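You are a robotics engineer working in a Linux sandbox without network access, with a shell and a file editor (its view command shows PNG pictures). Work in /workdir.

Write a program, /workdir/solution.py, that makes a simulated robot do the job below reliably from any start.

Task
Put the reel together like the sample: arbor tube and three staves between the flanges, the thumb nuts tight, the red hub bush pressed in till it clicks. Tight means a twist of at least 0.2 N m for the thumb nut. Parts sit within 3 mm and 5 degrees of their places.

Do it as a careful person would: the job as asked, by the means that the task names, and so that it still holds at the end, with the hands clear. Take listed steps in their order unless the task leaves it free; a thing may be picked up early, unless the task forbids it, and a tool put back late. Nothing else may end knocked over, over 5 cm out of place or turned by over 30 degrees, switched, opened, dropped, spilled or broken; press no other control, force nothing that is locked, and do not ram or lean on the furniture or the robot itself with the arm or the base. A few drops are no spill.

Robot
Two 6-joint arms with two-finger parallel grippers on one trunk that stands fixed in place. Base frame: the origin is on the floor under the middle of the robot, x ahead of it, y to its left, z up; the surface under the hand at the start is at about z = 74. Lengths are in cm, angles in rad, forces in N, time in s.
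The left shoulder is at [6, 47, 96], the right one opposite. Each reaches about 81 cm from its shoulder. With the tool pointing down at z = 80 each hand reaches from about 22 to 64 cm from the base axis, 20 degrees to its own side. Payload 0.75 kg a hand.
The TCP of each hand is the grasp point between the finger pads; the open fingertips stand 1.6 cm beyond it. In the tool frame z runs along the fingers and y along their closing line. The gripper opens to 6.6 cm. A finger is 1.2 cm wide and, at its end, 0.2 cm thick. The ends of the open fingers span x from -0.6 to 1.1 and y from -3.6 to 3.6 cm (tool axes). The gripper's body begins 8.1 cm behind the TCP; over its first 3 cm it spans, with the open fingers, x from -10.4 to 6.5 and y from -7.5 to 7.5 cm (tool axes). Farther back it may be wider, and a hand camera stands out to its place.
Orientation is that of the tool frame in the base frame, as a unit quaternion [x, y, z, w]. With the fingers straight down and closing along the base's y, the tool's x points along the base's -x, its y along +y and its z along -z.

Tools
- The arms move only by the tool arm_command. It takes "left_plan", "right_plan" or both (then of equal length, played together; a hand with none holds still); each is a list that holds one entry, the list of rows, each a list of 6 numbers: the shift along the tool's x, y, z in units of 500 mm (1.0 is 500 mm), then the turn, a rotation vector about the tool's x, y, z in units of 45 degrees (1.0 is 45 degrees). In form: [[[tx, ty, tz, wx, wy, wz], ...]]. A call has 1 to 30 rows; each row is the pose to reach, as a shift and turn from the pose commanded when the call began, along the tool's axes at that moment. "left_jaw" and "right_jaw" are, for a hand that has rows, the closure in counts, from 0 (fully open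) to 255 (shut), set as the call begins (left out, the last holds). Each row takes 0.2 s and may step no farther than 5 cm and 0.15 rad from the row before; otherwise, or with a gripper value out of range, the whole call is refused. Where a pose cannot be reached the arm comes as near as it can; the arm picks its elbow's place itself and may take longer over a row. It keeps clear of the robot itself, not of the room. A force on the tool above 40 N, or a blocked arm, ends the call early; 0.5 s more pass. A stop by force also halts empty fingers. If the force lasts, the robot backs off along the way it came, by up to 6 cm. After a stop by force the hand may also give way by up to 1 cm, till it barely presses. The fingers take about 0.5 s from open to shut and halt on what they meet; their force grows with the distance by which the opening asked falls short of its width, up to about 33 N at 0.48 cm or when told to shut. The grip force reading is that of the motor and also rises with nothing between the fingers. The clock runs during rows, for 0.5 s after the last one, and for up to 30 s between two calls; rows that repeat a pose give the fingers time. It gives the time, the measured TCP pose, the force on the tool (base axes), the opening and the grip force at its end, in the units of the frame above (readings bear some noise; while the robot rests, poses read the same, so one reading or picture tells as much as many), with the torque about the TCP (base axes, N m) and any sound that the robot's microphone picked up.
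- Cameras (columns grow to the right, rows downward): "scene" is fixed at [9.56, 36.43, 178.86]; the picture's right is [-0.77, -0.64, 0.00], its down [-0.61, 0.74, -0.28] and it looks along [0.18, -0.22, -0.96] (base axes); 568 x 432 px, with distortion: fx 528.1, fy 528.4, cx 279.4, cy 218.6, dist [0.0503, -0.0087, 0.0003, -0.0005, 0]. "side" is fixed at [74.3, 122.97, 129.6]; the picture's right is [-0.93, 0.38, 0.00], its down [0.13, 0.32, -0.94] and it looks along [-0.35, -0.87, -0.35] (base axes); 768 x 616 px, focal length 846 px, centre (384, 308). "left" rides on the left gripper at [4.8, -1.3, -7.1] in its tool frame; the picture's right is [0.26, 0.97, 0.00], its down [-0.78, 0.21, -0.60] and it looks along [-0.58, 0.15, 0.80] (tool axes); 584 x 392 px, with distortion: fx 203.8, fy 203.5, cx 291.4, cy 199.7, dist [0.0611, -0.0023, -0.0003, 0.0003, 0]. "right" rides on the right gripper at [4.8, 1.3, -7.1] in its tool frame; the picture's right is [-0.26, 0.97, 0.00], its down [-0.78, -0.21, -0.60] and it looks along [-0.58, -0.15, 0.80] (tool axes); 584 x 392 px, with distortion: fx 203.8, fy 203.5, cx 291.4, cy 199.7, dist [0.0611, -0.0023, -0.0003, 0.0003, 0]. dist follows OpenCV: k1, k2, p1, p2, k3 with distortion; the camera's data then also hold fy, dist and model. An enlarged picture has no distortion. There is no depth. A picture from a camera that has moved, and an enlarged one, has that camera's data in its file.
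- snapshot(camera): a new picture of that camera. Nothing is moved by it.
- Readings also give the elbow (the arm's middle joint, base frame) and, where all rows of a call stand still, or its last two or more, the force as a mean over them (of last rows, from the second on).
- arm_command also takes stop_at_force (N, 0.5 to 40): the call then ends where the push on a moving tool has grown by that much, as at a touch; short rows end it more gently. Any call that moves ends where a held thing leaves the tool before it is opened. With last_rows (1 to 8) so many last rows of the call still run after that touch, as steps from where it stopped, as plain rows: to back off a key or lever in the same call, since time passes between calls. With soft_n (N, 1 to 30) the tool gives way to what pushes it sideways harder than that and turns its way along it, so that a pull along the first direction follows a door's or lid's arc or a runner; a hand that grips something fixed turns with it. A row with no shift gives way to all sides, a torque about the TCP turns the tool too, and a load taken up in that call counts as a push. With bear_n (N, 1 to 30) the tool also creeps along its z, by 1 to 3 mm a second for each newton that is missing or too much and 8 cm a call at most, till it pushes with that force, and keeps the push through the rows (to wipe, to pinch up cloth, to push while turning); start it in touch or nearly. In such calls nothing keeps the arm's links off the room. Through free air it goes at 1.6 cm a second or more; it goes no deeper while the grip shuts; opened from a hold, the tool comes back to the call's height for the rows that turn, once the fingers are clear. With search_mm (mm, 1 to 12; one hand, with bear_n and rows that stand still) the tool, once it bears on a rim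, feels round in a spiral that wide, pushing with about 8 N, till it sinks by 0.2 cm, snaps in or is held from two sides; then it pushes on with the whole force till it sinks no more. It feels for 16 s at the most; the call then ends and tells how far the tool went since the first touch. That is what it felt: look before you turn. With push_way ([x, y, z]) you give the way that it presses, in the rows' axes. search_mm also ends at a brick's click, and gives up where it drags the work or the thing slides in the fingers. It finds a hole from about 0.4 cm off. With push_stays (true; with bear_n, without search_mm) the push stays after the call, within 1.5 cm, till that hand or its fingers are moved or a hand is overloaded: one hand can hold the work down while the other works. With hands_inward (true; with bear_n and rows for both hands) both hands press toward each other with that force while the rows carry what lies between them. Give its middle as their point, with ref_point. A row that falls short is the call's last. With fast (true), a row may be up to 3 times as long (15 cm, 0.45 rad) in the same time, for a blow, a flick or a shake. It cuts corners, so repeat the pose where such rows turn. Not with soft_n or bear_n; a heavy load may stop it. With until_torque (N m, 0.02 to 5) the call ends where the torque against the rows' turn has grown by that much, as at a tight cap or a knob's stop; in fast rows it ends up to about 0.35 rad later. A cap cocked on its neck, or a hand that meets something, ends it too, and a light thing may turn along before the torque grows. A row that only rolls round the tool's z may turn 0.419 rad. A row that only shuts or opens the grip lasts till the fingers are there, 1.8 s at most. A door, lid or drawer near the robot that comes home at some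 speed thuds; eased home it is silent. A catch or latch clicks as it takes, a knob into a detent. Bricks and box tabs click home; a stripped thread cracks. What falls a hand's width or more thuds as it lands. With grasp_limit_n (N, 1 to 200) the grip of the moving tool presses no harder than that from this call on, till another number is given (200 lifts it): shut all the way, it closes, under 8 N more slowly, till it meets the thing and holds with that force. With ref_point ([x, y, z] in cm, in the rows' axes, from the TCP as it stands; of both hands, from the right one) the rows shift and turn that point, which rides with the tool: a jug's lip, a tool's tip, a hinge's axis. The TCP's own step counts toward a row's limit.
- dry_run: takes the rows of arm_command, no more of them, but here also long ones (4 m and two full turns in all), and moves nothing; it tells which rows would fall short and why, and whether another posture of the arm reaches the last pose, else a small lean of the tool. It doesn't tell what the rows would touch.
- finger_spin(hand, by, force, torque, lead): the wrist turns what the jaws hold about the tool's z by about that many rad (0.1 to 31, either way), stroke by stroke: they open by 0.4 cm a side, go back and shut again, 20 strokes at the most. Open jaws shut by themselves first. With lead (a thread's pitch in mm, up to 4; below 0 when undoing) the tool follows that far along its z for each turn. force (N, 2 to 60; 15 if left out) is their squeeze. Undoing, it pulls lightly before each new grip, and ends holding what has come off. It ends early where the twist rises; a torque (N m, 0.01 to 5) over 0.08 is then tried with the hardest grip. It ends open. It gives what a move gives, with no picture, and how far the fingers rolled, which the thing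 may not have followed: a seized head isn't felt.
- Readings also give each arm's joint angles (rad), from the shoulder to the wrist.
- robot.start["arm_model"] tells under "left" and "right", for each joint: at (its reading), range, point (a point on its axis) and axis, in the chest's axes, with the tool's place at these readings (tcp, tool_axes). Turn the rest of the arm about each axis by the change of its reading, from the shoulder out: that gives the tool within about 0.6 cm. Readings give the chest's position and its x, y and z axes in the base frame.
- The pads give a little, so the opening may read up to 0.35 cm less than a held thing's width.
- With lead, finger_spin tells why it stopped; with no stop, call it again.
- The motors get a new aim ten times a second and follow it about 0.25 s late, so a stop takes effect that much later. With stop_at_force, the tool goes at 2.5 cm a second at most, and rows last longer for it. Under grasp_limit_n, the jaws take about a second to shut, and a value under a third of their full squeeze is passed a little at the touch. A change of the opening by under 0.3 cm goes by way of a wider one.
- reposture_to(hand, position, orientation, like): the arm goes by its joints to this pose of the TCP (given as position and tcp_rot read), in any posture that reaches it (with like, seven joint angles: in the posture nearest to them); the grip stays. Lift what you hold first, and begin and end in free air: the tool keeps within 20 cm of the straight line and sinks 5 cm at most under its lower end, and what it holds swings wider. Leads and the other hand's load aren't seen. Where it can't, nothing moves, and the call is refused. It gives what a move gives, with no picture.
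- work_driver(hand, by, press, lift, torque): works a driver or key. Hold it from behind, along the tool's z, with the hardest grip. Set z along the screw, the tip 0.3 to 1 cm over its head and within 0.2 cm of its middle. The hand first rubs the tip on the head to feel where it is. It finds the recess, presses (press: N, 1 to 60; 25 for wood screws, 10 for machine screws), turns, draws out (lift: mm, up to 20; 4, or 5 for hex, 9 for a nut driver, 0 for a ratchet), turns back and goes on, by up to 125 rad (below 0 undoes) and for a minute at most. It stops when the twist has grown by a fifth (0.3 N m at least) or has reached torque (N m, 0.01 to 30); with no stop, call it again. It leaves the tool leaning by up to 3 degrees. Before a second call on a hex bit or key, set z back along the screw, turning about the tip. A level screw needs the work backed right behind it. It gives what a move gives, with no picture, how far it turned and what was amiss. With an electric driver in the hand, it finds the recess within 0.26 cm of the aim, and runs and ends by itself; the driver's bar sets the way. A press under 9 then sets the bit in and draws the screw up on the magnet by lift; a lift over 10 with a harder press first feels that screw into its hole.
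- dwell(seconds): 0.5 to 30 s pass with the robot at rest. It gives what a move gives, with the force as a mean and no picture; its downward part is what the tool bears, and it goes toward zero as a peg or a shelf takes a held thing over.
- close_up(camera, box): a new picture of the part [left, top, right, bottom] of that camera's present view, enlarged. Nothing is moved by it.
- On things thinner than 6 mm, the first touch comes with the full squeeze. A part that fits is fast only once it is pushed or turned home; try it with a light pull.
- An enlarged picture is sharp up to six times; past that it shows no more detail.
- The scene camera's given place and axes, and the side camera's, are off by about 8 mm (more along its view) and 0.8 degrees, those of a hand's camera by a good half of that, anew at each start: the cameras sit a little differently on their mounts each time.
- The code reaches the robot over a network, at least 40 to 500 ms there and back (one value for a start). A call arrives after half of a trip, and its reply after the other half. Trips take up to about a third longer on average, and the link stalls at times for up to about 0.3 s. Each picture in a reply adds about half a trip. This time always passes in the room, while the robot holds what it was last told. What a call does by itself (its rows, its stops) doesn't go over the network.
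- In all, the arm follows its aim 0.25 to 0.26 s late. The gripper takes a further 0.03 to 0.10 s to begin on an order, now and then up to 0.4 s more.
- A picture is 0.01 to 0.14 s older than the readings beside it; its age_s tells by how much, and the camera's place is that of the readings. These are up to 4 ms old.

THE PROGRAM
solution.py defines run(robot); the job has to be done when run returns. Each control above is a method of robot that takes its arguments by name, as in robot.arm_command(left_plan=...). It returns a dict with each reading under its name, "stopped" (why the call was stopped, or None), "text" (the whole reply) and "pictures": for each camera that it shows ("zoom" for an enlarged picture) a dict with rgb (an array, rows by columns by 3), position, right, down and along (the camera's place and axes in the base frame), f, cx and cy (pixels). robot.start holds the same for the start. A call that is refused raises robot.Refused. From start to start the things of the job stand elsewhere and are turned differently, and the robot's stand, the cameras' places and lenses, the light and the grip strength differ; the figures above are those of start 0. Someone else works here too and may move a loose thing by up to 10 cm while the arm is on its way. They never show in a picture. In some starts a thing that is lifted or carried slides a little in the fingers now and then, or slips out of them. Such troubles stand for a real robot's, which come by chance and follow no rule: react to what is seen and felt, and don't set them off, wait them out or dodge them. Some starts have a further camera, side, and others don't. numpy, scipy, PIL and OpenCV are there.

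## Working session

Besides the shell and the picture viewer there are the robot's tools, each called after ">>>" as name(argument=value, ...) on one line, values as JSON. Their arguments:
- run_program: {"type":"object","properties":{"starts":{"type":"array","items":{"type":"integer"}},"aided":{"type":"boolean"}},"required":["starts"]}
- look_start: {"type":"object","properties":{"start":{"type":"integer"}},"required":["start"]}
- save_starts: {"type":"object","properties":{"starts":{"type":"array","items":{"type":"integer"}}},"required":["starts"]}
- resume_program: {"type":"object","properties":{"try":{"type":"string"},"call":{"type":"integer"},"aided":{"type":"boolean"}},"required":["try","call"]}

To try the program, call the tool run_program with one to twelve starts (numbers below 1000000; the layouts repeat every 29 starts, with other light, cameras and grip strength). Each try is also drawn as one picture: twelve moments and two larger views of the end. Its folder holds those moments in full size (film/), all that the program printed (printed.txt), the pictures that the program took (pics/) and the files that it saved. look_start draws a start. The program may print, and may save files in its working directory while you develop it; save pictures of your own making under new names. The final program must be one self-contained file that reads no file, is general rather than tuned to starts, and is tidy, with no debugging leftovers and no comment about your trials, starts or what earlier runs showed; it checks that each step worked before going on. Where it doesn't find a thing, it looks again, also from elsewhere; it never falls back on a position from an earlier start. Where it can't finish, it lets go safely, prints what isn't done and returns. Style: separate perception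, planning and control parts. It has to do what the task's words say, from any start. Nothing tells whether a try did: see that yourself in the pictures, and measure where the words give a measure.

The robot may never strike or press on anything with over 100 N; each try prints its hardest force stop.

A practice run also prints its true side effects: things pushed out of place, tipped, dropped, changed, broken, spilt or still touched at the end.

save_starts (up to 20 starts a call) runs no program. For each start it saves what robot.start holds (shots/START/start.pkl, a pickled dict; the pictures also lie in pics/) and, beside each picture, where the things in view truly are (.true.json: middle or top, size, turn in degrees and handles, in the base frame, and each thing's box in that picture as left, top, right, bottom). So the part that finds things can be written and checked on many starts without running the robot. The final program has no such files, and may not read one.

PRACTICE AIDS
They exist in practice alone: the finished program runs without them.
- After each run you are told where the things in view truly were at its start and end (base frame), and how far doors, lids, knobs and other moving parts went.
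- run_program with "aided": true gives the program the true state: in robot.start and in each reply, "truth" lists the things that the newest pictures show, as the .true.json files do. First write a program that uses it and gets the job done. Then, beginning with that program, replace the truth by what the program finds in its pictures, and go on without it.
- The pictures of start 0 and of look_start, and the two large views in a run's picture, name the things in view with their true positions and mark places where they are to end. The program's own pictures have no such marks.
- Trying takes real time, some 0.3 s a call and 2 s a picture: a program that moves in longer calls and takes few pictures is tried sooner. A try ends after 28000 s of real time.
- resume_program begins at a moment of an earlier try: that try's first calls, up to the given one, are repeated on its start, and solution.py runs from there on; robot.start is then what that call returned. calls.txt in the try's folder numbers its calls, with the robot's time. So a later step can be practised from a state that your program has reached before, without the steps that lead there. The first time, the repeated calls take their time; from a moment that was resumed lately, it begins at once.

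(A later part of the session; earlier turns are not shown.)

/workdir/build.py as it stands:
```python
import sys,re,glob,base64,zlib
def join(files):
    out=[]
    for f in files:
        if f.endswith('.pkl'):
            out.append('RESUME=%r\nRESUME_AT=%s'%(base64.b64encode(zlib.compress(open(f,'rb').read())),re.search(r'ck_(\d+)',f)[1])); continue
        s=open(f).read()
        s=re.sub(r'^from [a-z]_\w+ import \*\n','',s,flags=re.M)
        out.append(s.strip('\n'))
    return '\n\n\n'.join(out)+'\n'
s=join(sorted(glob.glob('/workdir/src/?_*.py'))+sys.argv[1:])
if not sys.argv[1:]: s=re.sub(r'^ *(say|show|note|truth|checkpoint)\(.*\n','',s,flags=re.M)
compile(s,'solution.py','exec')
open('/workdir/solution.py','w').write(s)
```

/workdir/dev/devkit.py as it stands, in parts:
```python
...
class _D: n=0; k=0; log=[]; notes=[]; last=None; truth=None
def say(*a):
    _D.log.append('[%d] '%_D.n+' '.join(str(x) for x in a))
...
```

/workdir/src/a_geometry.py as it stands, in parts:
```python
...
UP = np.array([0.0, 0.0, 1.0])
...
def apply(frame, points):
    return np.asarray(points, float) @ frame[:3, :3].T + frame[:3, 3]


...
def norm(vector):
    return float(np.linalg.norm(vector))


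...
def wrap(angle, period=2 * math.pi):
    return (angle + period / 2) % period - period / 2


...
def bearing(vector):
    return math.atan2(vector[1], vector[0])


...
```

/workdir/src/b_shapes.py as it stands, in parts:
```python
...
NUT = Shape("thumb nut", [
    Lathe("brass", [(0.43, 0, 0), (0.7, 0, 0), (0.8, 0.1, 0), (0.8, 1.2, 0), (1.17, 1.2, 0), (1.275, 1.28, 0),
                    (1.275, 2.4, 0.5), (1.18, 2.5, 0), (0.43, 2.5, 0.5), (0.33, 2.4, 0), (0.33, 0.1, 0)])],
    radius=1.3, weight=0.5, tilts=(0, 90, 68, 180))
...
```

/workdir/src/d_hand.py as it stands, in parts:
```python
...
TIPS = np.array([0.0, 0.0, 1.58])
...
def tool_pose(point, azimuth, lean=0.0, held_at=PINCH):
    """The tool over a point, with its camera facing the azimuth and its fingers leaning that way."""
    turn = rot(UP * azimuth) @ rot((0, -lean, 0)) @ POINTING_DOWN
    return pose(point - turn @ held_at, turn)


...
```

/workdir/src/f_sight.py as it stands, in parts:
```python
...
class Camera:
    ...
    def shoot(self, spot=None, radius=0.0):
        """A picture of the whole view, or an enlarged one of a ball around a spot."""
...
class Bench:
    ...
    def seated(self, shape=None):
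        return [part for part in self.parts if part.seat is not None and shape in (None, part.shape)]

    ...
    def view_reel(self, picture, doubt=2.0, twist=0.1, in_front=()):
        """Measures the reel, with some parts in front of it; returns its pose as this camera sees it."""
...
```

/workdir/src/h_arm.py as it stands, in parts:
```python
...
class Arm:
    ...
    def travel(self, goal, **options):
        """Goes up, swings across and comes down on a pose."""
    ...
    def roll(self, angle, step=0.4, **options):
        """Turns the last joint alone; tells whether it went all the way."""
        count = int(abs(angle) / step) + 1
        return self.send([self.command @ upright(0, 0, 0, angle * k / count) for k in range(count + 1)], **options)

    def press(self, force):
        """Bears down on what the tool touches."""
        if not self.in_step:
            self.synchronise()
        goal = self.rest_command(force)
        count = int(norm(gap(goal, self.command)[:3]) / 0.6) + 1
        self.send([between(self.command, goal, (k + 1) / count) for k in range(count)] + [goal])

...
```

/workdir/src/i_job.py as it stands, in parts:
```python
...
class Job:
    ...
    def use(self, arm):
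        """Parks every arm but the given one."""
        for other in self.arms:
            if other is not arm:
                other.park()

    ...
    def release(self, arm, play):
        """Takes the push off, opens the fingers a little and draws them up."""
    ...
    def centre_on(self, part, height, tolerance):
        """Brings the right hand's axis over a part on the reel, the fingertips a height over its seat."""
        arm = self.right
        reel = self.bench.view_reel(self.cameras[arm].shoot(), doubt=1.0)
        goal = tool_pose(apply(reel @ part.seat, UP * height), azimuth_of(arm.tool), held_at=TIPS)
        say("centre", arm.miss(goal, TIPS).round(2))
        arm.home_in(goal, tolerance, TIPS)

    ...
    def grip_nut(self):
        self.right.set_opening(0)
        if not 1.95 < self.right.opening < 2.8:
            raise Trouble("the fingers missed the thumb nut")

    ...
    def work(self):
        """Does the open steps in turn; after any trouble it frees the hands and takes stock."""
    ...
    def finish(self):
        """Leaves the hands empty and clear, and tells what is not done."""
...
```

>>> run_program(starts=[174,176,178,181,184,185,188,189,192,194,195,196])

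```text
start 174: the program ran to its end; ended at 1536 s after 748 calls; force stops 0; side effects: none; picture: runs/034_start174/film.png
truly, at the start (base frame, cm): lower reel flange middle [41.3, 9.5, 78.6], turned -82.0 degrees; arbor tube middle [23.6, -10.0, 77.6], turned -43.0 degrees; upper reel flange middle [36.0, 42.5, 75.3], turned -92.0 degrees; barrel stave middle [54.3, -7.7, 77.0], turned -85.0 degrees; barrel stave middle [40.8, -16.0, 77.0], turned -103.0 degrees; barrel stave middle [40.9, -27.2, 77.0], turned -45.0 degrees; hub bush middle [25.5, 25.8, 75.2], turned -106.0 degrees; thumb nut middle [31.5, -6.7, 75.2], turned -93.0 degrees; thumb nut middle [30.6, -13.1, 75.2], turned 64.0 degrees; thumb nut middle [30.6, -21.9, 75.2], turned -120.0 degrees; sample reel middle [71.8, 10.5, 79.3], turned -90.0 degrees
truly, at the end (base frame, cm): lower reel flange middle [27.1, -2.6, 78.6], turned -94.0 degrees; arbor tube middle [27.2, -2.6, 78.1], turned -2.0 degrees; upper reel flange middle [27.2, -2.6, 82.1], turned -95.0 degrees; barrel stave middle [25.1, 1.6, 77.9], turned 116.0 degrees; barrel stave middle [24.6, -6.4, 77.9], turned -125.0 degrees; barrel stave middle [31.7, -3.0, 77.9], turned -5.0 degrees; hub bush middle [27.2, -2.6, 83.3], turned -139.0 degrees; thumb nut middle [24.3, -6.7, 83.0], turned -159.0 degrees; thumb nut middle [25.0, 1.9, 83.0], turned 38.0 degrees; thumb nut middle [32.1, -3.0, 83.0], turned 177.0 degrees

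start 176: the program ran to its end; ended at 1540 s after 665 calls; force stops 0; side effects: none; picture: runs/034_start176/film.png
truly, at the start (base frame, cm): lower reel flange middle [48.3, 4.8, 78.6], turned -88.0 degrees; arbor tube middle [33.5, -12.7, 77.6], turned -127.0 degrees; upper reel flange middle [46.6, 32.6, 75.3], turned -79.0 degrees; barrel stave middle [53.3, -12.5, 77.0], turned -106.0 degrees; barrel stave middle [59.2, -21.5, 77.0], turned -86.0 degrees; barrel stave middle [47.3, -32.2, 77.0], turned -70.0 degrees; hub bush middle [28.7, 17.3, 75.2], turned -70.0 degrees; thumb nut middle [38.3, -24.0, 75.2], turned -80.0 degrees; thumb nut middle [39.4, -16.9, 75.2], turned -21.0 degrees; thumb nut middle [28.5, -30.9, 75.2], turned -69.0 degrees
truly, at the end (base frame, cm): lower reel flange middle [32.5, -1.8, 78.6], turned -94.0 degrees; arbor tube middle [32.5, -1.8, 78.0], turned -116.0 degrees; upper reel flange middle [32.5, -1.8, 82.1], turned -95.0 degrees; barrel stave middle [29.9, -5.6, 77.9], turned -124.0 degrees; barrel stave middle [30.5, 2.3, 77.9], turned 116.0 degrees; barrel stave middle [37.2, -2.0, 77.9], turned -4.0 degrees; hub bush middle [32.5, -1.8, 83.3], turned -107.0 degrees; thumb nut middle [37.5, -2.1, 83.0], turned -82.0 degrees; thumb nut middle [30.4, 2.7, 83.0], turned 70.0 degrees; thumb nut middle [29.8, -5.9, 83.0], turned -92.0 degrees

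start 178: the program ran to its end; ended at 1696 s after 800 calls; force stops 0; side effects: none; picture: runs/034_start178/film.png
truly, at the start (base frame, cm): lower reel flange middle [51.6, 13.4, 78.6], turned -90.0 degrees; arbor tube middle [34.4, -4.0, 77.6], turned -120.0 degrees; upper reel flange middle [55.7, 36.9, 75.3], turned -78.0 degrees; barrel stave middle [58.8, -4.6, 77.0], turned 24.0 degrees; barrel stave middle [47.6, -4.1, 77.0], turned -91.0 degrees; barrel stave middle [52.1, -13.8, 77.0], turned -97.0 degrees; hub bush middle [36.8, 19.7, 75.2], turned -85.0 degrees; thumb nut middle [34.7, -14.0, 75.2], turned 80.0 degrees; thumb nut middle [40.7, -10.9, 75.2], turned -78.0 degrees; thumb nut middle [48.3, -31.5, 75.2], turned -59.0 degrees
truly, at the end (base frame, cm): lower reel flange middle [34.4, -10.9, 78.6], turned -83.0 degrees; arbor tube middle [34.3, -11.0, 78.0], turned -129.0 degrees; upper reel flange middle [34.4, -10.9, 82.1], turned -83.0 degrees; barrel stave middle [31.6, -7.3, 77.9], turned 127.0 degrees; barrel stave middle [39.0, -10.3, 77.9], turned 6.0 degrees; barrel stave middle [32.6, -15.1, 77.9], turned -113.0 degrees; hub bush middle [34.4, -10.9, 83.3], turned 130.0 degrees; thumb nut middle [32.4, -15.5, 83.0], turned 75.0 degrees; thumb nut middle [31.4, -6.9, 83.0], turned -149.0 degrees; thumb nut middle [39.4, -10.4, 83.0], turned -54.0 degrees

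start 181: the program ran to its end; ended at 1331 s after 646 calls; force stops 0; side effects: none; picture: runs/034_start181/film.png
truly, at the start (base frame, cm): lower reel flange middle [51.2, 3.5, 78.6], turned -78.0 degrees; arbor tube middle [37.7, -16.1, 77.6], turned -65.0 degrees; upper reel flange middle [54.5, 32.6, 75.3], turned -79.0 degrees; barrel stave middle [48.0, -16.7, 77.0], turned -68.0 degrees; barrel stave middle [59.5, -25.7, 77.0], turned -85.0 degrees; barrel stave middle [45.4, -37.2, 77.0], turned -114.0 degrees; hub bush middle [33.2, 6.2, 75.2], turned -68.0 degrees; thumb nut middle [38.0, -24.6, 75.2], turned -118.0 degrees; thumb nut middle [38.8, -29.5, 75.2], turned -177.0 degrees; thumb nut middle [43.6, -27.6, 75.2], turned -85.0 degrees
truly, at the end (base frame, cm): lower reel flange middle [36.1, -12.0, 78.6], turned -98.0 degrees; arbor tube middle [36.1, -12.0, 78.0], turned -43.0 degrees; upper reel flange middle [36.1, -12.0, 82.1], turned -97.0 degrees; barrel stave middle [34.4, -7.8, 77.9], turned 111.0 degrees; barrel stave middle [33.4, -15.7, 77.9], turned -128.0 degrees; barrel stave middle [40.8, -12.6, 77.9], turned -8.0 degrees; hub bush middle [36.1, -12.0, 83.3], turned -60.0 degrees; thumb nut middle [41.1, -12.7, 83.0], turned 169.0 degrees; thumb nut middle [34.2, -7.4, 83.0], turned 148.0 degrees; thumb nut middle [33.1, -16.0, 83.0], turned -124.0 degrees

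start 184: the program ran to its end; ended at 1539 s after 639 calls; force stops 0; side effects: none; picture: runs/034_start184/film.png
truly, at the start (base frame, cm): lower reel flange middle [53.3, -4.1, 78.6], turned -159.0 degrees; arbor tube middle [40.0, -25.5, 77.6], turned -87.0 degrees; upper reel flange middle [51.8, 27.0, 75.3], turned -48.0 degrees; barrel stave middle [49.7, -22.9, 77.0], turned -108.0 degrees; barrel stave middle [65.6, -28.3, 77.0], turned -137.0 degrees; barrel stave middle [57.9, -42.0, 77.0], turned -120.0 degrees; hub bush middle [31.5, 14.4, 75.2], turned -103.0 degrees; thumb nut middle [42.7, -33.6, 75.2], turned -97.0 degrees; thumb nut middle [34.5, -26.3, 75.2], turned -100.0 degrees; thumb nut middle [41.9, -40.1, 75.2], turned -55.0 degrees
truly, at the end (base frame, cm): lower reel flange middle [36.9, -9.4, 78.6], turned -151.0 degrees; arbor tube middle [36.9, -9.4, 78.0], turned -73.0 degrees; upper reel flange middle [37.0, -9.5, 82.1], turned -30.0 degrees; barrel stave middle [39.3, -13.4, 77.9], turned -61.0 degrees; barrel stave middle [32.4, -9.3, 77.9], turned -180.0 degrees; barrel stave middle [39.3, -5.4, 77.9], turned 60.0 degrees; hub bush middle [37.0, -9.5, 83.3], turned -73.0 degrees; thumb nut middle [39.5, -5.1, 83.0], turned -108.0 degrees; thumb nut middle [39.4, -13.7, 83.0], turned -131.0 degrees; thumb nut middle [31.9, -9.3, 83.0], turned -59.0 degrees

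start 185: the program ran to its end; ended at 1242 s after 648 calls; force stops 0; side effects: none; picture: runs/034_start185/film.png
truly, at the start (base frame, cm): lower reel flange middle [38.4, -5.1, 78.6], turned -96.0 degrees; arbor tube middle [27.3, -22.3, 77.6], turned -100.0 degrees; upper reel flange middle [37.4, 26.3, 75.3], turned -101.0 degrees; barrel stave middle [40.9, -20.9, 77.0], turned -103.0 degrees; barrel stave middle [54.4, -18.5, 77.0], turned 23.0 degrees; barrel stave middle [48.4, -34.2, 77.0], turned 45.0 degrees; hub bush middle [24.0, 10.9, 75.2], turned -95.0 degrees; thumb nut middle [23.7, -27.6, 75.2], turned -113.0 degrees; thumb nut middle [27.3, -35.2, 75.2], turned -91.0 degrees; thumb nut middle [33.4, -31.4, 75.2], turned -104.0 degrees
truly, at the end (base frame, cm): lower reel flange middle [37.6, -4.7, 78.6], turned -95.0 degrees; arbor tube middle [37.6, -4.7, 78.0], turned -93.0 degrees; upper reel flange middle [37.6, -4.7, 82.1], turned -95.0 degrees; barrel stave middle [42.1, -5.2, 77.9], turned -5.0 degrees; barrel stave middle [34.8, -8.5, 77.9], turned -125.0 degrees; barrel stave middle [35.7, -0.5, 77.9], turned 115.0 degrees; hub bush middle [37.6, -4.7, 83.3], turned -11.0 degrees; thumb nut middle [42.5, -5.2, 83.0], turned -87.0 degrees; thumb nut middle [34.7, -8.8, 83.0], turned -117.0 degrees; thumb nut middle [35.5, -0.2, 83.0], turned -121.0 degrees

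start 188: the program ran to its end; ended at 1380 s after 672 calls; force stops 0; side effects: none; picture: runs/034_start188/film.png
truly, at the start (base frame, cm): lower reel flange middle [51.6, 16.9, 78.6], turned -86.0 degrees; arbor tube middle [38.6, -4.2, 77.6], turned -95.0 degrees; upper reel flange middle [47.5, 40.9, 75.3], turned -84.0 degrees; barrel stave middle [54.8, -3.8, 77.0], turned -63.0 degrees; barrel stave middle [49.8, -17.1, 77.0], turned -78.0 degrees; barrel stave middle [59.5, -11.1, 77.0], turned -93.0 degrees; hub bush middle [35.1, 22.2, 75.2], turned -115.0 degrees; thumb nut middle [44.0, -0.2, 75.2], turned -57.0 degrees; thumb nut middle [31.5, -11.1, 75.2], turned -72.0 degrees; thumb nut middle [50.7, -31.2, 75.2], turned 16.0 degrees
truly, at the end (base frame, cm): lower reel flange middle [36.5, -7.8, 78.6], turned -99.0 degrees; arbor tube middle [36.4, -7.8, 78.0], turned -87.0 degrees; upper reel flange middle [36.5, -7.8, 82.1], turned -99.0 degrees; barrel stave middle [34.8, -3.4, 77.9], turned 112.0 degrees; barrel stave middle [41.0, -8.4, 77.9], turned -9.0 degrees; barrel stave middle [33.6, -11.3, 77.9], turned -129.0 degrees; hub bush middle [36.5, -7.8, 83.3], turned -110.0 degrees; thumb nut middle [41.4, -8.5, 83.0], turned -94.0 degrees; thumb nut middle [34.7, -3.1, 83.0], turned -127.0 degrees; thumb nut middle [33.4, -11.7, 83.0], turned 6.0 degrees

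start 189: the program ran to its end; ended at 1704 s after 740 calls; force stops 0; side effects: none; picture: runs/034_start189/film.png
truly, at the start (base frame, cm): lower reel flange middle [44.7, 8.8, 78.6], turned -92.0 degrees; arbor tube middle [36.0, -9.2, 77.6], turned 65.0 degrees; upper reel flange middle [47.5, 36.3, 75.3], turned -59.0 degrees; barrel stave middle [50.3, -7.7, 77.0], turned -91.0 degrees; barrel stave middle [46.6, -20.2, 77.0], turned -80.0 degrees; barrel stave middle [59.1, -22.4, 77.0], turned -45.0 degrees; hub bush middle [29.8, 23.7, 75.2], turned -92.0 degrees; thumb nut middle [29.7, -13.5, 75.2], turned -80.0 degrees; thumb nut middle [35.5, -21.6, 75.2], turned -91.0 degrees; thumb nut middle [45.3, -35.9, 75.2], turned -52.0 degrees
truly, at the end (base frame, cm): lower reel flange middle [32.1, -2.8, 78.6], turned -94.0 degrees; arbor tube middle [32.0, -2.9, 78.0], turned 76.0 degrees; upper reel flange middle [32.1, -2.9, 82.1], turned -95.0 degrees; barrel stave middle [30.1, 1.3, 77.9], turned 116.0 degrees; barrel stave middle [36.7, -3.2, 77.9], turned -5.0 degrees; barrel stave middle [29.5, -6.6, 77.9], turned -125.0 degrees; hub bush middle [32.1, -2.9, 83.3], turned -111.0 degrees; thumb nut middle [29.9, 1.7, 83.0], turned -111.0 degrees; thumb nut middle [37.0, -3.2, 83.0], turned -126.0 degrees; thumb nut middle [29.2, -7.0, 83.0], turned -49.0 degrees

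start 192: the program ran to its end; ended at 1397 s after 616 calls; force stops 0; side effects: none; picture: runs/034_start192/film.png
truly, at the start (base frame, cm): lower reel flange middle [48.2, -2.7, 78.6], turned -88.0 degrees; arbor tube middle [33.5, -20.2, 77.6], turned 59.0 degrees; upper reel flange middle [46.9, 29.2, 75.3], turned -54.0 degrees; barrel stave middle [63.6, -17.6, 77.0], turned 106.0 degrees; barrel stave middle [46.9, -21.3, 77.0], turned -101.0 degrees; barrel stave middle [55.4, -34.5, 77.0], turned -115.0 degrees; hub bush middle [30.6, 6.8, 75.2], turned -89.0 degrees; thumb nut middle [37.2, -28.9, 75.2], turned -84.0 degrees; thumb nut middle [41.9, -28.9, 75.2], turned -78.0 degrees; thumb nut middle [35.1, -37.8, 75.2], turned -145.0 degrees
truly, at the end (base frame, cm): lower reel flange middle [36.3, -11.7, 78.6], turned -99.0 degrees; arbor tube middle [36.3, -11.6, 78.0], turned 65.0 degrees; upper reel flange middle [36.3, -11.7, 82.1], turned -99.0 degrees; barrel stave middle [34.7, -7.4, 77.9], turned 111.0 degrees; barrel stave middle [40.8, -12.4, 77.9], turned -9.0 degrees; barrel stave middle [33.4, -15.2, 77.9], turned -130.0 degrees; hub bush middle [36.3, -11.7, 83.3], turned -68.0 degrees; thumb nut middle [33.1, -15.6, 83.0], turned -110.0 degrees; thumb nut middle [41.2, -12.5, 83.0], turned -105.0 degrees; thumb nut middle [34.5, -7.0, 83.0], turned -149.0 degrees

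start 194: the program ran to its end; ended at 1307 s after 644 calls; force stops 0; side effects: none; picture: runs/034_start194/film.png
truly, at the start (base frame, cm): lower reel flange middle [50.8, 2.1, 78.6], turned 97.0 degrees; arbor tube middle [35.3, -7.8, 77.6], turned -83.0 degrees; upper reel flange middle [45.5, 25.9, 75.3], turned -99.0 degrees; barrel stave middle [49.5, -15.4, 77.0], turned -80.0 degrees; barrel stave middle [52.5, -25.4, 77.0], turned -105.0 degrees; barrel stave middle [46.0, -36.1, 77.0], turned -71.0 degrees; hub bush middle [32.7, 8.6, 75.2], turned -102.0 degrees; thumb nut middle [33.6, -23.1, 75.2], turned 26.0 degrees; thumb nut middle [27.4, -23.7, 75.2], turned -77.0 degrees; thumb nut middle [35.8, -30.1, 75.2], turned -113.0 degrees
truly, at the end (base frame, cm): lower reel flange middle [33.7, -8.1, 78.6], turned 95.0 degrees; arbor tube middle [33.7, -8.1, 78.0], turned -92.0 degrees; upper reel flange middle [33.6, -8.0, 82.1], turned -145.0 degrees; barrel stave middle [29.2, -8.5, 77.9], turned -175.0 degrees; barrel stave middle [35.6, -3.9, 77.9], turned 66.0 degrees; barrel stave middle [36.4, -11.8, 77.9], turned -55.0 degrees; hub bush middle [33.6, -8.0, 83.3], turned -112.0 degrees; thumb nut middle [28.7, -8.6, 83.0], turned 134.0 degrees; thumb nut middle [35.8, -3.5, 83.0], turned -117.0 degrees; thumb nut middle [36.6, -12.1, 83.0], turned -122.0 degrees

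start 195: the program ran to its end; ended at 1277 s after 596 calls; force stops 0; side effects: none; picture: runs/034_start195/film.png
truly, at the start (base frame, cm): lower reel flange middle [52.2, -1.2, 78.6], turned -101.0 degrees; arbor tube middle [43.2, -21.9, 77.6], turned -107.0 degrees; upper reel flange middle [49.5, 26.0, 75.3], turned -84.0 degrees; barrel stave middle [61.1, -22.8, 77.0], turned -98.0 degrees; barrel stave middle [52.0, -30.8, 77.0], turned -100.0 degrees; barrel stave middle [52.9, -45.0, 77.0], turned 2.0 degrees; hub bush middle [33.5, 10.5, 75.2], turned -84.0 degrees; thumb nut middle [37.7, -28.9, 75.2], turned -56.0 degrees; thumb nut middle [43.4, -34.6, 75.2], turned -91.0 degrees; thumb nut middle [32.6, -39.5, 75.2], turned 42.0 degrees
truly, at the end (base frame, cm): lower reel flange middle [39.4, -9.5, 78.6], turned -114.0 degrees; arbor tube middle [39.3, -9.5, 78.1], turned -86.0 degrees; upper reel flange middle [39.4, -9.5, 82.1], turned -114.0 degrees; barrel stave middle [38.9, -4.9, 77.9], turned 96.0 degrees; barrel stave middle [35.6, -12.1, 77.9], turned -145.0 degrees; barrel stave middle [43.6, -11.4, 77.9], turned -25.0 degrees; hub bush middle [39.4, -9.5, 83.3], turned -48.0 degrees; thumb nut middle [43.9, -11.5, 83.0], turned -93.0 degrees; thumb nut middle [35.3, -12.4, 83.0], turned -99.0 degrees; thumb nut middle [38.9, -4.5, 83.0], turned 48.0 degrees

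start 196: the program ran to its end; ended at 1365 s after 686 calls; force stops 0; side effects: none; picture: runs/034_start196/film.png
truly, at the start (base frame, cm): lower reel flange middle [53.8, 0.2, 78.6], turned -83.0 degrees; arbor tube middle [38.3, -9.6, 77.6], turned -139.0 degrees; upper reel flange middle [52.5, 27.0, 75.3], turned -67.0 degrees; barrel stave middle [54.0, -18.7, 77.0], turned -77.0 degrees; barrel stave middle [49.9, -28.0, 77.0], turned -86.0 degrees; barrel stave middle [56.9, -35.1, 77.0], turned -98.0 degrees; hub bush middle [38.1, 6.6, 75.2], turned -111.0 degrees; thumb nut middle [38.3, -19.4, 75.2], turned -89.0 degrees; thumb nut middle [34.0, -27.3, 75.2], turned 170.0 degrees; thumb nut middle [31.9, -37.4, 75.2], turned -72.0 degrees
truly, at the end (base frame, cm): lower reel flange middle [38.9, -11.0, 78.6], turned -104.0 degrees; arbor tube middle [38.9, -11.0, 78.1], turned -139.0 degrees; upper reel flange middle [39.0, -11.0, 82.1], turned -104.0 degrees; barrel stave middle [37.7, -6.6, 77.9], turned 106.0 degrees; barrel stave middle [43.3, -12.1, 77.9], turned -14.0 degrees; barrel stave middle [35.7, -14.3, 77.9], turned -134.0 degrees; hub bush middle [39.0, -11.0, 83.3], turned -127.0 degrees; thumb nut middle [35.4, -14.6, 83.0], turned -122.0 degrees; thumb nut middle [43.7, -12.2, 83.0], turned 112.0 degrees; thumb nut middle [37.5, -6.2, 83.0], turned -84.0 degrees
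```

```bash
cd /workdir; ./S 034 | cut -c1-120 | grep -v snap; for r in runs/034_*; do echo -n "${r##*_} "; for n in "arbor tube" stave "upper flange" "thumb nut" "bush"; do echo -n "$(grep -c "seen.*$n" $r/log.txt) "; done; grep -h TWISTS $r/log.txt | sed 's/.*TWISTS//; s/\].*/]/; s/0\.//g; s/,//g' | tr -d '\n' | cut -c1-150; done
```

```text
/workdir/runs/034_start174
[748] RESULT []
/workdir/runs/034_start176
[144] TROUBLE the stave is not where it was
[665] RESULT []
/workdir/runs/034_start178
[476]  {'heard': 'thud'}
[476] TROUBLE the right arm stopped in row 11 (right hand): the held thing left the tool
[751] TROUBLE the hub bush is not where it was
[800] RESULT []
/workdir/runs/034_start181
[77] TROUBLE the stave is not where it was
[646] RESULT []
/workdir/runs/034_start184
[639] RESULT []
/workdir/runs/034_start185
[648] RESULT []
/workdir/runs/034_start188
[672] RESULT []
/workdir/runs/034_start189
[740] RESULT []
/workdir/runs/034_start192
[616] RESULT []
/workdir/runs/034_start194
[201] TROUBLE the upper flange is not where it was
[644] RESULT []
/workdir/runs/034_start195
[596] RESULT []
/workdir/runs/034_start196
[686] RESULT []
start174 2 3 1 5 1  [15 17 25 26 31 29 29 33 34] [38 6] [19 3 36 47] [15 19 36 25 21 29 48 34]
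start176 1 3 1 6 3  [2 27 36 49] [19 26 39 41] [21 11 1 35 47]
start178 1 3 2 10 1  [18 21 31 22 16 18 26 49 6] [33 23 15 26 26 47 34] [16 17 26 4 43]
start181 1 3 1 4 1  [17 18 3 36 45] [18 28 32 41 54] [29 24 09 26 44 57]
start184 1 3 1 5 3  [25 38 45] [24 31 37 45] [2 29 31 36 37 44]
start185 1 3 1 9 1  [26 31 39 49] [17 32 32 49] [14 2 29 38 49]
start188 1 3 1 3 1  [17 2 29 33 41 35 2 19 36] [04 22 27 34 41 36 22 38 48] [18 34 33 28 18 48 39]
start189 1 5 1 7 7  [31 23 11 3 45 45] [25 33 44 54] [22 31 39 49]
start192 1 3 1 3 3  [2 3 4 45] [25 01 37 49] [21 3 43 56]
start194 1 3 3 4 2  [26 3 27 38 51] [25 36 -08 18 28 41 47] [25 34 47]
start195 1 3 1 5 1  [23 31 43 39] [26 13 37 46] [3 42 54]
start196 1 3 1 4 1  [35 36 41 54] [11 17 29 33 35 31 1 28 45] [12 23 25 16 41 37]
```

```bash
cd /workdir && cat src/h_arm.py | sed -n 1,165p; cat dev/m4.py; ls runs/034_start188/ck_* runs/034_start196/ck_* | tr '\n' ' '
```

```text
from d_hand import *
# ======================================================================
# Control: one arm
# ======================================================================

CLEAR_HEIGHT = TABLE + 13


class Arm:
    """Moves one arm in spite of sag and friction.

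    A joint only moves once its command leads it by half the width of its friction band, so the
    commands run that much ahead and return to the middle of the band when a move is over.
    """

    BAND = np.array([6.0, 14.0, 7.0, 3.0, 5.5, 5.0]) / 1000
    SAG = np.array([0, 2.8, 2.5, 0, 0, 0]) / 1000
    GIVE = np.array([0, 5.0, 4.5, 12.0, 12.0, 0]) / 1000

    def __init__(self, robot, side):
        start = robot.start
        self.robot, self.side = robot, side
        chest = pose(start["chest position"], squared_up(np.array(start["chest axes"]).T))
        self.nominal, self.linkage = (Linkage(start["arm_model"][side], chest) for _ in range(2))
        self.held, self.sounds, self.in_step = None, "", False
        self.trim = np.zeros((2, 6))
        self.take(start)
        self.command = self.rest_command()

    def reading(self, name):
        return self.reply[f"{self.side}_{name}"]

    @property
    def tool(self):
        return self.linkage.forward(self.joints)

    @property
    def opening(self):
        return self.reading("grip_width")

    @property
    def twist(self):
        return self.reading("wrist_torque")[2]

    def take(self, reply):
        self.reply = reply
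        self.sounds += str(reply.get("heard", ""))
        self.joints = np.array(self.reading("joint angles"))[JOINTS]
        self.refine(pose(self.reading("position"), Rotation.from_quat(self.reading("tcp_rot")).as_matrix()))

    def refine(self, read):
        """Corrects the coarse joint readings so that they account for a read pose."""
        now, jacobian = self.nominal.jacobian(self.joints)
        scale = np.array([1, 1, 1, 20, 20, 20.0]) / 0.012
        weighted = jacobian * scale[:, None]
        self.read = read
        self.joints = self.joints + np.linalg.solve(weighted.T @ weighted + np.eye(6) / 0.003 ** 2,
                                                    weighted.T @ (gap(read, now) * scale))

    def lag(self, joints, sense=0.0, push=0.0):
        """Reading less command for joints that move in the given sense (-1 to 1)."""
        own, carried = self.nominal.burden(joints)
        load = self.held.shape.weight if self.held else 0.0
        return (own * self.SAG + carried * (load - push) * self.GIVE - sense * self.BAND
                + (1 - sense) / 2 * self.trim[0] + (1 + sense) / 2 * self.trim[1])

    def rest_command(self, push=0.0):
        """The command that keeps the tool where it is, bearing down with a force."""
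        return self.nominal.forward(self.joints - self.lag(self.joints, push=push))

    def send(self, commands, opening=None, **options):
        """Plays tool poses as rows; returns False where a limit on the torque ended them."""
        if opening is not None:
            options[f"{self.side}_jaw"] = int(np.clip(round(255 * (1 - opening / FULL_OPENING)), 0, 255))
        for first in range(0, len(commands), 30):
            batch = commands[first:first + 30]
            steps = [inv(self.command) @ command for command in batch]
            rows = [np.r_[step[:3, 3] / 50, rotvec(step) * 4 / math.pi].tolist() for step in steps]
            self.take(self.robot.arm_command(**{f"{self.side}_plan": [rows]}, **options))
            self.command = batch[-1]
            note("send", side=self.side, q=self.joints, lag=np.linalg.solve(self.nominal.jacobian(self.joints)[1], gap(self.read, self.command)), J=self.nominal.jacobian(self.joints)[1], w=np.r_[self.reading("wrist_force"), self.reading("wrist_torque")], own=self.nominal.burden(self.joints)[0], read=self.read, command=self.command)
            stop = self.reply["stopped"]
            if stop:
                self.command, self.in_step = self.read, False
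                if "torque grew" in stop:
                    return False
                raise Trouble(f"the {self.side} arm {stop}")
            if self.held and self.opening < 0.15:
                raise Trouble(f"the {self.held.shape.name} has slipped out")
        return True

    def synchronise(self):
        """Rows count from the commanded pose, so an absolute move makes that pose known."""
        goal = self.rest_command()
        with contextlib.suppress(self.robot.Refused):
            self.take(self.robot.reposture_to(hand=self.side, position=goal[:3, 3].tolist(),
                                              orientation=Rotation.from_matrix(goal[:3, :3]).as_quat().tolist(),
                                              like=self.reading("joint angles")))
            self.in_step = not self.reply["stopped"]
            self.command = goal if self.in_step else self.read
        say("sync", self.side, self.in_step, gap(self.rest_command(), goal).round(2))

    def follow(self, path, free=True, **options):
        """Moves through joint readings, one a row.  A move that ends in free air trims the bands' edges."""
        if not self.in_step:
            self.synchronise()
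        previous, sense, commands = self.joints, np.zeros(6), []
        for joints in path:
            sense = np.clip(sense + (joints - previous) / 0.001, -1, 1)
            commands.append(joints - self.lag(joints, sense))
            previous = joints
        commands += [commands[-1], previous - self.lag(previous)]
        poses = [self.command]
        for command in map(self.nominal.forward, commands):
            step = gap(command, poses[-1])
            count = int(max(norm(step[:3]) / 4.8, norm(step[3:]) / 0.145)) + 1
            poses += [between(poses[-1], command, (k + 1) / count) for k in range(count)]
        note("before", start=self.joints)
        self.send(poses[1:], **options)
        note("follow", side=self.side, goal=previous, sense=sense, got=self.joints, trim=self.trim.copy(), free=free, n=len(path))
        if free:
            miss = self.joints - previous
            self.in_step &= np.abs(miss).max() < 0.03
            self.trim += 0.25 * np.array([sense == -1, sense == 1]) * np.clip(miss, -0.01, 0.01)
            self.trim = np.clip(self.trim, -0.012, 0.012)

    def straight(self, seed, goal, step):
        """Joint readings along a straight line, eased at both ends."""
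        start, path = self.linkage.forward(seed), [seed]
        for share in eased(gap(goal, start), step):
            path.append(self.linkage.inverse(self.linkage.drawn_in(between(start, goal, share)), path[-1]))
        return path[1:]

    def glide(self, goal, step=2.0, **options):
        self.follow(self.straight(self.joints, goal, step), **options)

    def miss(self, goal, point):
        """How far a point that rides with the tool is from where it would be at the goal."""
        return apply(goal, point) - apply(self.tool, point)

    def home_in(self, goal, tolerance, point=PINCH, tries=6):
        """Repeats small corrections till a point on the tool is within a level distance of its goal."""
        for _ in range(tries):
            miss, turn = self.miss(goal, point), norm(gap(goal, self.tool)[3:])
            if norm(miss[:2]) < tolerance and abs(miss[2]) < max(0.15, tolerance) and turn < 0.014:
                break
            self.glide(goal, 1.0)

    def lifted_clear(self, tool):
        """The pose, raised till the hand and what it holds are above everything on the table."""
        points = np.r_[hand_points(0), apply(self.held.grip, self.held.shape.hull)] if self.held else hand_points(0)
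        return self.linkage.drawn_in(raised(tool, max(CLEAR_HEIGHT - apply(tool, points)[:, 2].min(), 0)))

    def travel(self, goal, **options):
        """Goes up, swings across and comes down on a pose."""
        path = self.straight(self.joints, self.lifted_clear(self.tool), 2.5)
        first, last = path[-1], self.linkage.inverse(self.lifted_clear(goal))
        stages = [self.linkage.forward(first + (last - first) * share) for share in np.linspace(0, 1, 9)]
        extent = sum(np.abs(gap(after, before)) for before, after in zip(stages, stages[1:]))
        for share in eased(extent, 2.8):
            joints = first + (last - first) * share
            path.append(self.linkage.inverse(self.lifted_clear(self.linkage.forward(joints)), joints))
        self.follow(path + self.straight(path[-1], goal, 2.0), **options)

    def set_opening(self, opening):
def print(*a): pass
def main(robot,job):
    job=job or Job(robot); job.done=getattr(job,'done',set()); plain=Job.insert
    def insert(self,part,seat):
        key=(part.shape.name,len(self.bench.seated(part.shape))); rng=np.random.default_rng(int(abs(part.centre[0])*1e4))
        if key not in self.done:
            self.done.add(key)
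            if rng.random()<{TUBE:.6,STAVE:.4,UPPER:.3,NUT:.4,BUSH:.8}[part.shape]:
                arm=part.hand; goal=raised(self.bench.reel.pose@seat@inv(part.grip),ENTRY[part.shape]+2.2)
                T=between(arm.tool,goal,rng.uniform(0,0.85))@pose(rotation=rot((0,rng.uniform(-.45,.45)*(part.shape is not UPPER),0)))
                try: arm.travel(arm.lifted_clear(T))
                except Trouble as t: say('no lean',t)
                say('DROP',key); arm.set_opening(arm.opening+0.8); arm.set_opening(0)
        return plain(self,part,seat)
    Job.insert=insert
    try: job.work()
    except Exception: say(traceback.format_exc())
    job.finish()
runs/034_start188/ck_1.pkl runs/034_start188/ck_156.pkl runs/034_start188/ck_181.pkl runs/034_start188/ck_211.pkl runs/034_start188/ck_256.pkl runs/034_start188/ck_285.pkl runs/034_start188/ck_377.pkl runs/034_start188/ck_468.pkl runs/034_start188/ck_554.pkl runs/034_start188/ck_579.pkl runs/034_start188/ck_604.pkl runs/034_start188/ck_626.pkl runs/034_start188/ck_661.pkl runs/034_start196/ck_1.pkl runs/034_start196/ck_134.pkl runs/034_start196/ck_166.pkl runs/034_start196/ck_195.pkl runs/034_start196/ck_230.pkl runs/034_start196/ck_264.pkl runs/034_start196/ck_360.pkl runs/034_start196/ck_456.pkl runs/034_start196/ck_547.pkl runs/034_start196/ck_588.pkl runs/034_start196/ck_614.pkl runs/034_start196/ck_641.pkl runs/034_start196/ck_674.pkl 
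```

```bash
cd /workdir && cat > dev/m5.py <<'E'
def print(*a): pass
def main(robot,job):
    job.work(); arm=job.right; self=job
    def yaw(nut):
        robot.snapshot(camera='right')
        t=min((t for t in _D.truth if 'nut' in t['name']),key=lambda t:norm(np.array(t['centre'])-nut.centre))
        f=[t for t in _D.truth if 'upper' in t['name']][0]
        return t['yaw'],f['yaw']
    for nut in job.bench.seated(NUT):
        self.use(arm)
        toward = bearing(nut.centre - arm.linkage.shoulder)
        beside_hub = toward + wrap(bearing(nut.centre - self.bench.reel.centre) - toward, math.pi)
        arm.travel(tool_pose(apply(nut.pose, UP * 5.2), beside_hub + 0.55, held_at=TIPS), opening=3.6)
        self.centre_on(nut,3.8,0.1); free=[]
        for k in range(4): arm.roll(0.06); free.append(arm.twist)
        for height in (3.8, 1.3, 0.4): self.centre_on(nut, height, 0.1)
        self.grip_nut(); arm.press(8); a0,b0=yaw(nut); out=[]
        for k in range(7):
            arm.roll(0.04); t=arm.twist; a,b=yaw(nut); out.append('%.2f/%d/%d'%(t,math.degrees(wrap(math.radians(a-b-a0+b0))),b-b0))
        say('PROBE free',free,' twist/nut/reel',*out)
        self.release(arm,1.1); self.bench.view_reel(self.cameras[arm].shoot(), doubt=3.0, twist=0.8)
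    job.finish()
E
python build.py dev/devkit.py dev/m5.py runs/034_start188/ck_661.pkl
```

```text
(no output)
```

>>> resume_program(try="034_start188", call=661, aided=true)

```text
start 188: the program ran to its end; ended at 1508 s after 114 calls; force stops 0; side effects: none; picture: runs/035_start188/film.png
truly, at the start (base frame, cm): lower reel flange middle [51.6, 16.9, 78.6], turned -86.0 degrees; arbor tube middle [38.6, -4.2, 77.6], turned -95.0 degrees; upper reel flange middle [47.5, 40.9, 75.3], turned -84.0 degrees; barrel stave middle [54.8, -3.8, 77.0], turned -63.0 degrees; barrel stave middle [49.8, -17.1, 77.0], turned -78.0 degrees; barrel stave middle [59.5, -11.1, 77.0], turned -93.0 degrees; hub bush middle [35.1, 22.2, 75.2], turned -115.0 degrees; thumb nut middle [44.0, -0.2, 75.2], turned -57.0 degrees; thumb nut middle [31.5, -11.1, 75.2], turned -72.0 degrees; thumb nut middle [50.7, -31.2, 75.2], turned 16.0 degrees
truly, at the end (base frame, cm): lower reel flange middle [36.5, -7.9, 78.6], turned -99.0 degrees; arbor tube middle [36.4, -7.8, 78.0], turned -87.0 degrees; upper reel flange middle [36.5, -7.9, 82.1], turned -99.0 degrees; barrel stave middle [34.8, -3.5, 77.9], turned 111.0 degrees; barrel stave middle [41.0, -8.6, 77.9], turned -9.0 degrees; barrel stave middle [33.6, -11.4, 77.9], turned -129.0 degrees; hub bush middle [36.5, -7.9, 83.3], turned -110.0 degrees; thumb nut middle [41.4, -8.7, 83.0], turned -99.0 degrees; thumb nut middle [34.7, -3.2, 83.0], turned -134.0 degrees; thumb nut middle [33.3, -11.8, 83.0], turned 6.0 degrees
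```

```bash
cd /workdir && ./L | grep -E "PROBE|Error|RESULT|TROUBLE"; python build.py dev/devkit.py dev/m5.py runs/034_start196/ck_674.pkl
```

```text
[702] PROBE free [0.06, 0.01, 0.05, 0.03] twist/nut/reel 0.42/0/0 0.45/0/0 0.44/-2/0 0.39/-2/0 0.38/-2/0 0.36/-4/0 0.38/-4/0
[737] PROBE free [0.03, 0.06, 0.02, 0.07] twist/nut/reel 0.25/0/0 0.31/0/0 0.40/0/0 0.30/0/0 0.52/-2/0 0.56/-4/0 0.61/-6/0
[770] PROBE free [0.03, 0.07, 0.02, 0.1] twist/nut/reel 0.26/0/0 0.20/0/0 0.17/0/0 0.18/0/0 0.08/0/0 0.05/0/0 0.15/0/0
[775] RESULT []
```

>>> resume_program(try="034_start196", call=674, aided=true)

```text
start 196: the program ran to its end; ended at 1508 s after 134 calls; force stops 0; side effects: none; picture: runs/036_start196/film.png
truly, at the start (base frame, cm): lower reel flange middle [53.8, 0.2, 78.6], turned -83.0 degrees; arbor tube middle [38.3, -9.6, 77.6], turned -139.0 degrees; upper reel flange middle [52.5, 27.0, 75.3], turned -67.0 degrees; barrel stave middle [54.0, -18.7, 77.0], turned -77.0 degrees; barrel stave middle [49.9, -28.0, 77.0], turned -86.0 degrees; barrel stave middle [56.9, -35.1, 77.0], turned -98.0 degrees; hub bush middle [38.1, 6.6, 75.2], turned -111.0 degrees; thumb nut middle [38.3, -19.4, 75.2], turned -89.0 degrees; thumb nut middle [34.0, -27.3, 75.2], turned 170.0 degrees; thumb nut middle [31.9, -37.4, 75.2], turned -72.0 degrees
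truly, at the end (base frame, cm): lower reel flange middle [38.7, -11.3, 78.6], turned -106.0 degrees; arbor tube middle [38.8, -11.3, 78.0], turned -141.0 degrees; upper reel flange middle [38.8, -11.3, 82.1], turned -106.0 degrees; barrel stave middle [37.7, -6.9, 77.9], turned 104.0 degrees; barrel stave middle [43.1, -12.6, 77.9], turned -16.0 degrees; barrel stave middle [35.4, -14.5, 77.9], turned -136.0 degrees; hub bush middle [38.8, -11.3, 83.3], turned -128.0 degrees; thumb nut middle [35.1, -14.8, 83.0], turned -126.0 degrees; thumb nut middle [43.5, -12.7, 83.0], turned 104.0 degrees; thumb nut middle [37.5, -6.5, 83.0], turned -87.0 degrees
```

```bash
cd /workdir && ./L | grep -E "PROBE|Error|RESULT|TROUBLE"
```

```text
[726] PROBE free [0.04, 0.04, 0.02, 0.04] twist/nut/reel 0.28/0/0 0.23/0/0 0.51/0/0 0.56/0/-1 0.47/0/-1 0.47/0/-2 0.42/-2/-2
[764] PROBE free [0.04, 0.02, 0.04, 0.06] twist/nut/reel 0.40/0/0 0.32/0/0 0.30/0/0 0.30/-2/0 0.46/-2/0 0.48/-4/0 0.52/-6/0
[800] PROBE free [0.05, 0.06, 0.05, 0.04] twist/nut/reel 0.17/0/0 -0.07/0/0 0.08/0/0 0.09/0/0 0.22/0/0 0.21/0/0 0.42/0/0
[808] RESULT []
```

```bash
cd /workdir && python build.py && cp solution.py final_candidate1.py && python build.py dev/devkit.py dev/m4.py
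```

```text
(no output)
```

>>> run_program(starts=[203,206,208,211,215,219], aided=true)

```text
start 203: the program ran to its end; ended at 709 s after 458 calls; force stops 0; side effects: none; picture: runs/037_start203/film.png
truly, at the start (base frame, cm): lower reel flange middle [41.3, 9.5, 78.6], turned -82.0 degrees; arbor tube middle [23.6, -10.0, 77.6], turned -43.0 degrees; upper reel flange middle [36.0, 42.5, 75.3], turned -92.0 degrees; barrel stave middle [54.3, -7.7, 77.0], turned -85.0 degrees; barrel stave middle [40.8, -16.0, 77.0], turned -103.0 degrees; barrel stave middle [40.9, -27.2, 77.0], turned -45.0 degrees; hub bush middle [25.5, 25.8, 75.2], turned -106.0 degrees; thumb nut middle [31.5, -6.7, 75.2], turned -93.0 degrees; thumb nut middle [30.6, -13.1, 75.2], turned 64.0 degrees; thumb nut middle [30.6, -21.9, 75.2], turned -120.0 degrees
truly, at the end (base frame, cm): lower reel flange middle [29.4, -0.5, 78.6], turned -109.0 degrees; arbor tube middle [29.4, -0.6, 78.1], turned 101.0 degrees; upper reel flange middle [36.0, 42.5, 75.3], turned -92.0 degrees; barrel stave middle [63.2, -5.2, 77.0], turned -87.0 degrees; barrel stave middle [28.5, 3.9, 77.9], turned 102.0 degrees; barrel stave middle [33.8, -2.0, 77.9], turned -18.0 degrees; hub bush middle [25.5, 25.8, 75.2], turned -106.0 degrees; thumb nut middle [49.5, -31.3, 75.2], turned -137.0 degrees; thumb nut middle [30.6, -13.1, 75.2], turned 64.0 degrees; thumb nut middle [30.6, -21.9, 75.2], turned -120.0 degrees

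start 206: the program ran to its end; ended at 1714 s after 941 calls; force stops 0; side effects: none; picture: runs/037_start206/film.png
truly, at the start (base frame, cm): lower reel flange middle [53.5, 1.4, 78.6], turned -104.0 degrees; arbor tube middle [45.8, -16.2, 77.6], turned -71.0 degrees; upper reel flange middle [49.5, 32.7, 75.3], turned -83.0 degrees; barrel stave middle [66.8, -18.3, 77.0], turned -92.0 degrees; barrel stave middle [50.9, -24.5, 77.0], turned -116.0 degrees; barrel stave middle [46.4, -32.2, 77.0], turned -95.0 degrees; hub bush middle [37.0, 8.9, 75.2], turned -90.0 degrees; thumb nut middle [36.2, -9.9, 75.2], turned 173.0 degrees; thumb nut middle [39.2, -26.9, 75.2], turned -31.0 degrees; thumb nut middle [38.6, -37.7, 75.2], turned -139.0 degrees
truly, at the end (base frame, cm): lower reel flange middle [43.0, -9.0, 78.6], turned -105.0 degrees; arbor tube middle [57.3, -36.7, 75.7], turned -109.0 degrees; upper reel flange middle [49.5, 32.7, 75.3], turned -83.0 degrees; barrel stave middle [66.8, -18.3, 77.0], turned -92.0 degrees; barrel stave middle [50.9, -24.5, 77.0], turned -116.0 degrees; barrel stave middle [46.4, -32.2, 77.0], turned -95.0 degrees; hub bush middle [37.0, 8.9, 75.2], turned -90.0 degrees; thumb nut middle [47.8, -40.7, 75.2], turned 143.0 degrees; thumb nut middle [39.2, -26.9, 75.2], turned -31.0 degrees; thumb nut middle [38.6, -37.7, 75.2], turned -139.0 degrees

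start 208: the program ran to its end; ended at 1671 s after 815 calls; force stops 0; side effects: none; picture: runs/037_start208/film.png
truly, at the start (base frame, cm): lower reel flange middle [53.8, 2.6, 78.6], turned -92.0 degrees; arbor tube middle [53.8, -19.6, 77.6], turned 179.0 degrees; upper reel flange middle [60.2, 26.7, 75.3], turned -78.0 degrees; barrel stave middle [65.4, -16.5, 77.0], turned 35.0 degrees; barrel stave middle [53.7, -27.0, 77.0], turned -82.0 degrees; barrel stave middle [67.0, -31.9, 77.0], turned -114.0 degrees; hub bush middle [42.8, 18.3, 75.2], turned -91.0 degrees; thumb nut middle [42.1, -23.1, 75.2], turned -94.0 degrees; thumb nut middle [35.9, -23.3, 75.2], turned 68.0 degrees; thumb nut middle [55.1, -40.1, 75.2], turned 1.0 degrees
truly, at the end (base frame, cm): lower reel flange middle [40.2, -12.7, 78.6], turned -111.0 degrees; arbor tube middle [40.2, -12.7, 78.0], turned -171.0 degrees; upper reel flange middle [40.2, -12.7, 82.1], turned -111.0 degrees; barrel stave middle [39.5, -8.1, 77.9], turned 99.0 degrees; barrel stave middle [44.5, -14.4, 77.9], turned -20.0 degrees; barrel stave middle [36.6, -15.6, 77.9], turned -141.0 degrees; hub bush middle [40.2, -12.7, 83.3], turned -82.0 degrees; thumb nut middle [36.3, -15.9, 83.0], turned -156.0 degrees; thumb nut middle [44.9, -14.5, 83.0], turned 15.0 degrees; thumb nut middle [39.4, -7.8, 83.0], turned -64.0 degrees

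start 211: the program ran to its end; ended at 607 s after 369 calls; force stops 0; side effects: none; picture: runs/037_start211/film.png
truly, at the start (base frame, cm): lower reel flange middle [49.4, -2.5, 78.6], turned -90.0 degrees; arbor tube middle [31.4, -16.5, 77.6], turned 106.0 degrees; upper reel flange middle [46.4, 28.6, 75.3], turned -48.0 degrees; barrel stave middle [44.9, -21.3, 77.0], turned -108.0 degrees; barrel stave middle [60.1, -18.5, 77.0], turned -86.0 degrees; barrel stave middle [57.9, -37.8, 77.0], turned 123.0 degrees; hub bush middle [32.0, 1.1, 75.2], turned -102.0 degrees; thumb nut middle [44.3, -30.7, 75.2], turned -4.0 degrees; thumb nut middle [36.7, -31.3, 75.2], turned -70.0 degrees; thumb nut middle [38.3, -37.0, 75.2], turned 19.0 degrees
truly, at the end (base frame, cm): lower reel flange middle [38.2, -7.3, 78.6], turned -97.0 degrees; arbor tube middle [38.1, -7.3, 78.1], turned 121.0 degrees; upper reel flange middle [46.4, 28.6, 75.3], turned -48.0 degrees; barrel stave middle [42.8, -7.8, 77.9], turned -7.0 degrees; barrel stave middle [66.0, -11.9, 77.0], turned -78.0 degrees; barrel stave middle [36.4, -3.0, 77.9], turned 113.0 degrees; hub bush middle [35.9, 12.5, 75.2], turned -87.0 degrees; thumb nut middle [44.3, -30.7, 75.2], turned -4.0 degrees; thumb nut middle [36.7, -31.3, 75.2], turned -70.0 degrees; thumb nut middle [38.3, -37.0, 75.2], turned 19.0 degrees

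start 215: the program ran to its end; ended at 385 s after 354 calls; force stops 0; side effects: none; picture: runs/037_start215/film.png
truly, at the start (base frame, cm): lower reel flange middle [52.0, -0.6, 78.6], turned -94.0 degrees; arbor tube middle [37.0, -18.7, 77.6], turned -57.0 degrees; upper reel flange middle [50.8, 28.8, 75.3], turned -54.0 degrees; barrel stave middle [48.0, -16.7, 77.0], turned 97.0 degrees; barrel stave middle [62.6, -15.4, 77.0], turned -82.0 degrees; barrel stave middle [57.9, -33.5, 77.0], turned 112.0 degrees; hub bush middle [33.8, 21.4, 75.2], turned -75.0 degrees; thumb nut middle [44.3, -26.8, 75.2], turned -91.0 degrees; thumb nut middle [33.7, -27.6, 75.2], turned -97.0 degrees; thumb nut middle [41.2, -32.4, 75.2], turned -105.0 degrees
truly, at the end (base frame, cm): lower reel flange middle [39.1, -6.9, 78.6], turned -124.0 degrees; arbor tube middle [40.7, -7.0, 76.6], turned -22.0 degrees; upper reel flange middle [50.8, 28.8, 75.3], turned -54.0 degrees; barrel stave middle [55.3, -23.5, 77.0], turned 90.0 degrees; barrel stave middle [62.6, -15.4, 77.0], turned -82.0 degrees; barrel stave middle [57.9, -33.5, 77.0], turned 112.0 degrees; hub bush middle [33.8, 21.4, 75.2], turned -75.0 degrees; thumb nut middle [44.3, -26.8, 75.2], turned -91.0 degrees; thumb nut middle [33.7, -27.6, 75.2], turned -97.0 degrees; thumb nut middle [41.2, -32.4, 75.2], turned -105.0 degrees

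start 219: the program ran to its end; ended at 1355 s after 734 calls; force stops 0; side effects: none; picture: runs/037_start219/film.png
truly, at the start (base frame, cm): lower reel flange middle [52.2, 0.3, 78.6], turned -104.0 degrees; arbor tube middle [34.6, -10.9, 77.6], turned 108.0 degrees; upper reel flange middle [56.5, 29.4, 75.3], turned -62.0 degrees; barrel stave middle [62.4, -17.9, 77.0], turned -74.0 degrees; barrel stave middle [54.1, -25.6, 77.0], turned -99.0 degrees; barrel stave middle [49.1, -38.3, 77.0], turned -71.0 degrees; hub bush middle [32.6, 17.8, 75.2], turned -103.0 degrees; thumb nut middle [42.9, -19.4, 75.2], turned -93.0 degrees; thumb nut middle [38.2, -25.4, 75.2], turned -59.0 degrees; thumb nut middle [31.0, -35.9, 75.2], turned -36.0 degrees
truly, at the end (base frame, cm): lower reel flange middle [34.4, -7.5, 78.6], turned -107.0 degrees; arbor tube middle [34.3, -7.5, 78.0], turned 149.0 degrees; upper reel flange middle [34.4, -7.5, 82.1], turned -107.0 degrees; barrel stave middle [33.3, -3.1, 77.9], turned 103.0 degrees; barrel stave middle [31.0, -10.7, 77.9], turned -137.0 degrees; barrel stave middle [38.8, -8.8, 77.9], turned -16.0 degrees; hub bush middle [34.4, -7.5, 83.3], turned -161.0 degrees; thumb nut middle [39.2, -9.0, 83.0], turned 145.0 degrees; thumb nut middle [33.2, -2.7, 83.0], turned -75.0 degrees; thumb nut middle [30.7, -11.0, 83.0], turned -42.0 degrees
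```

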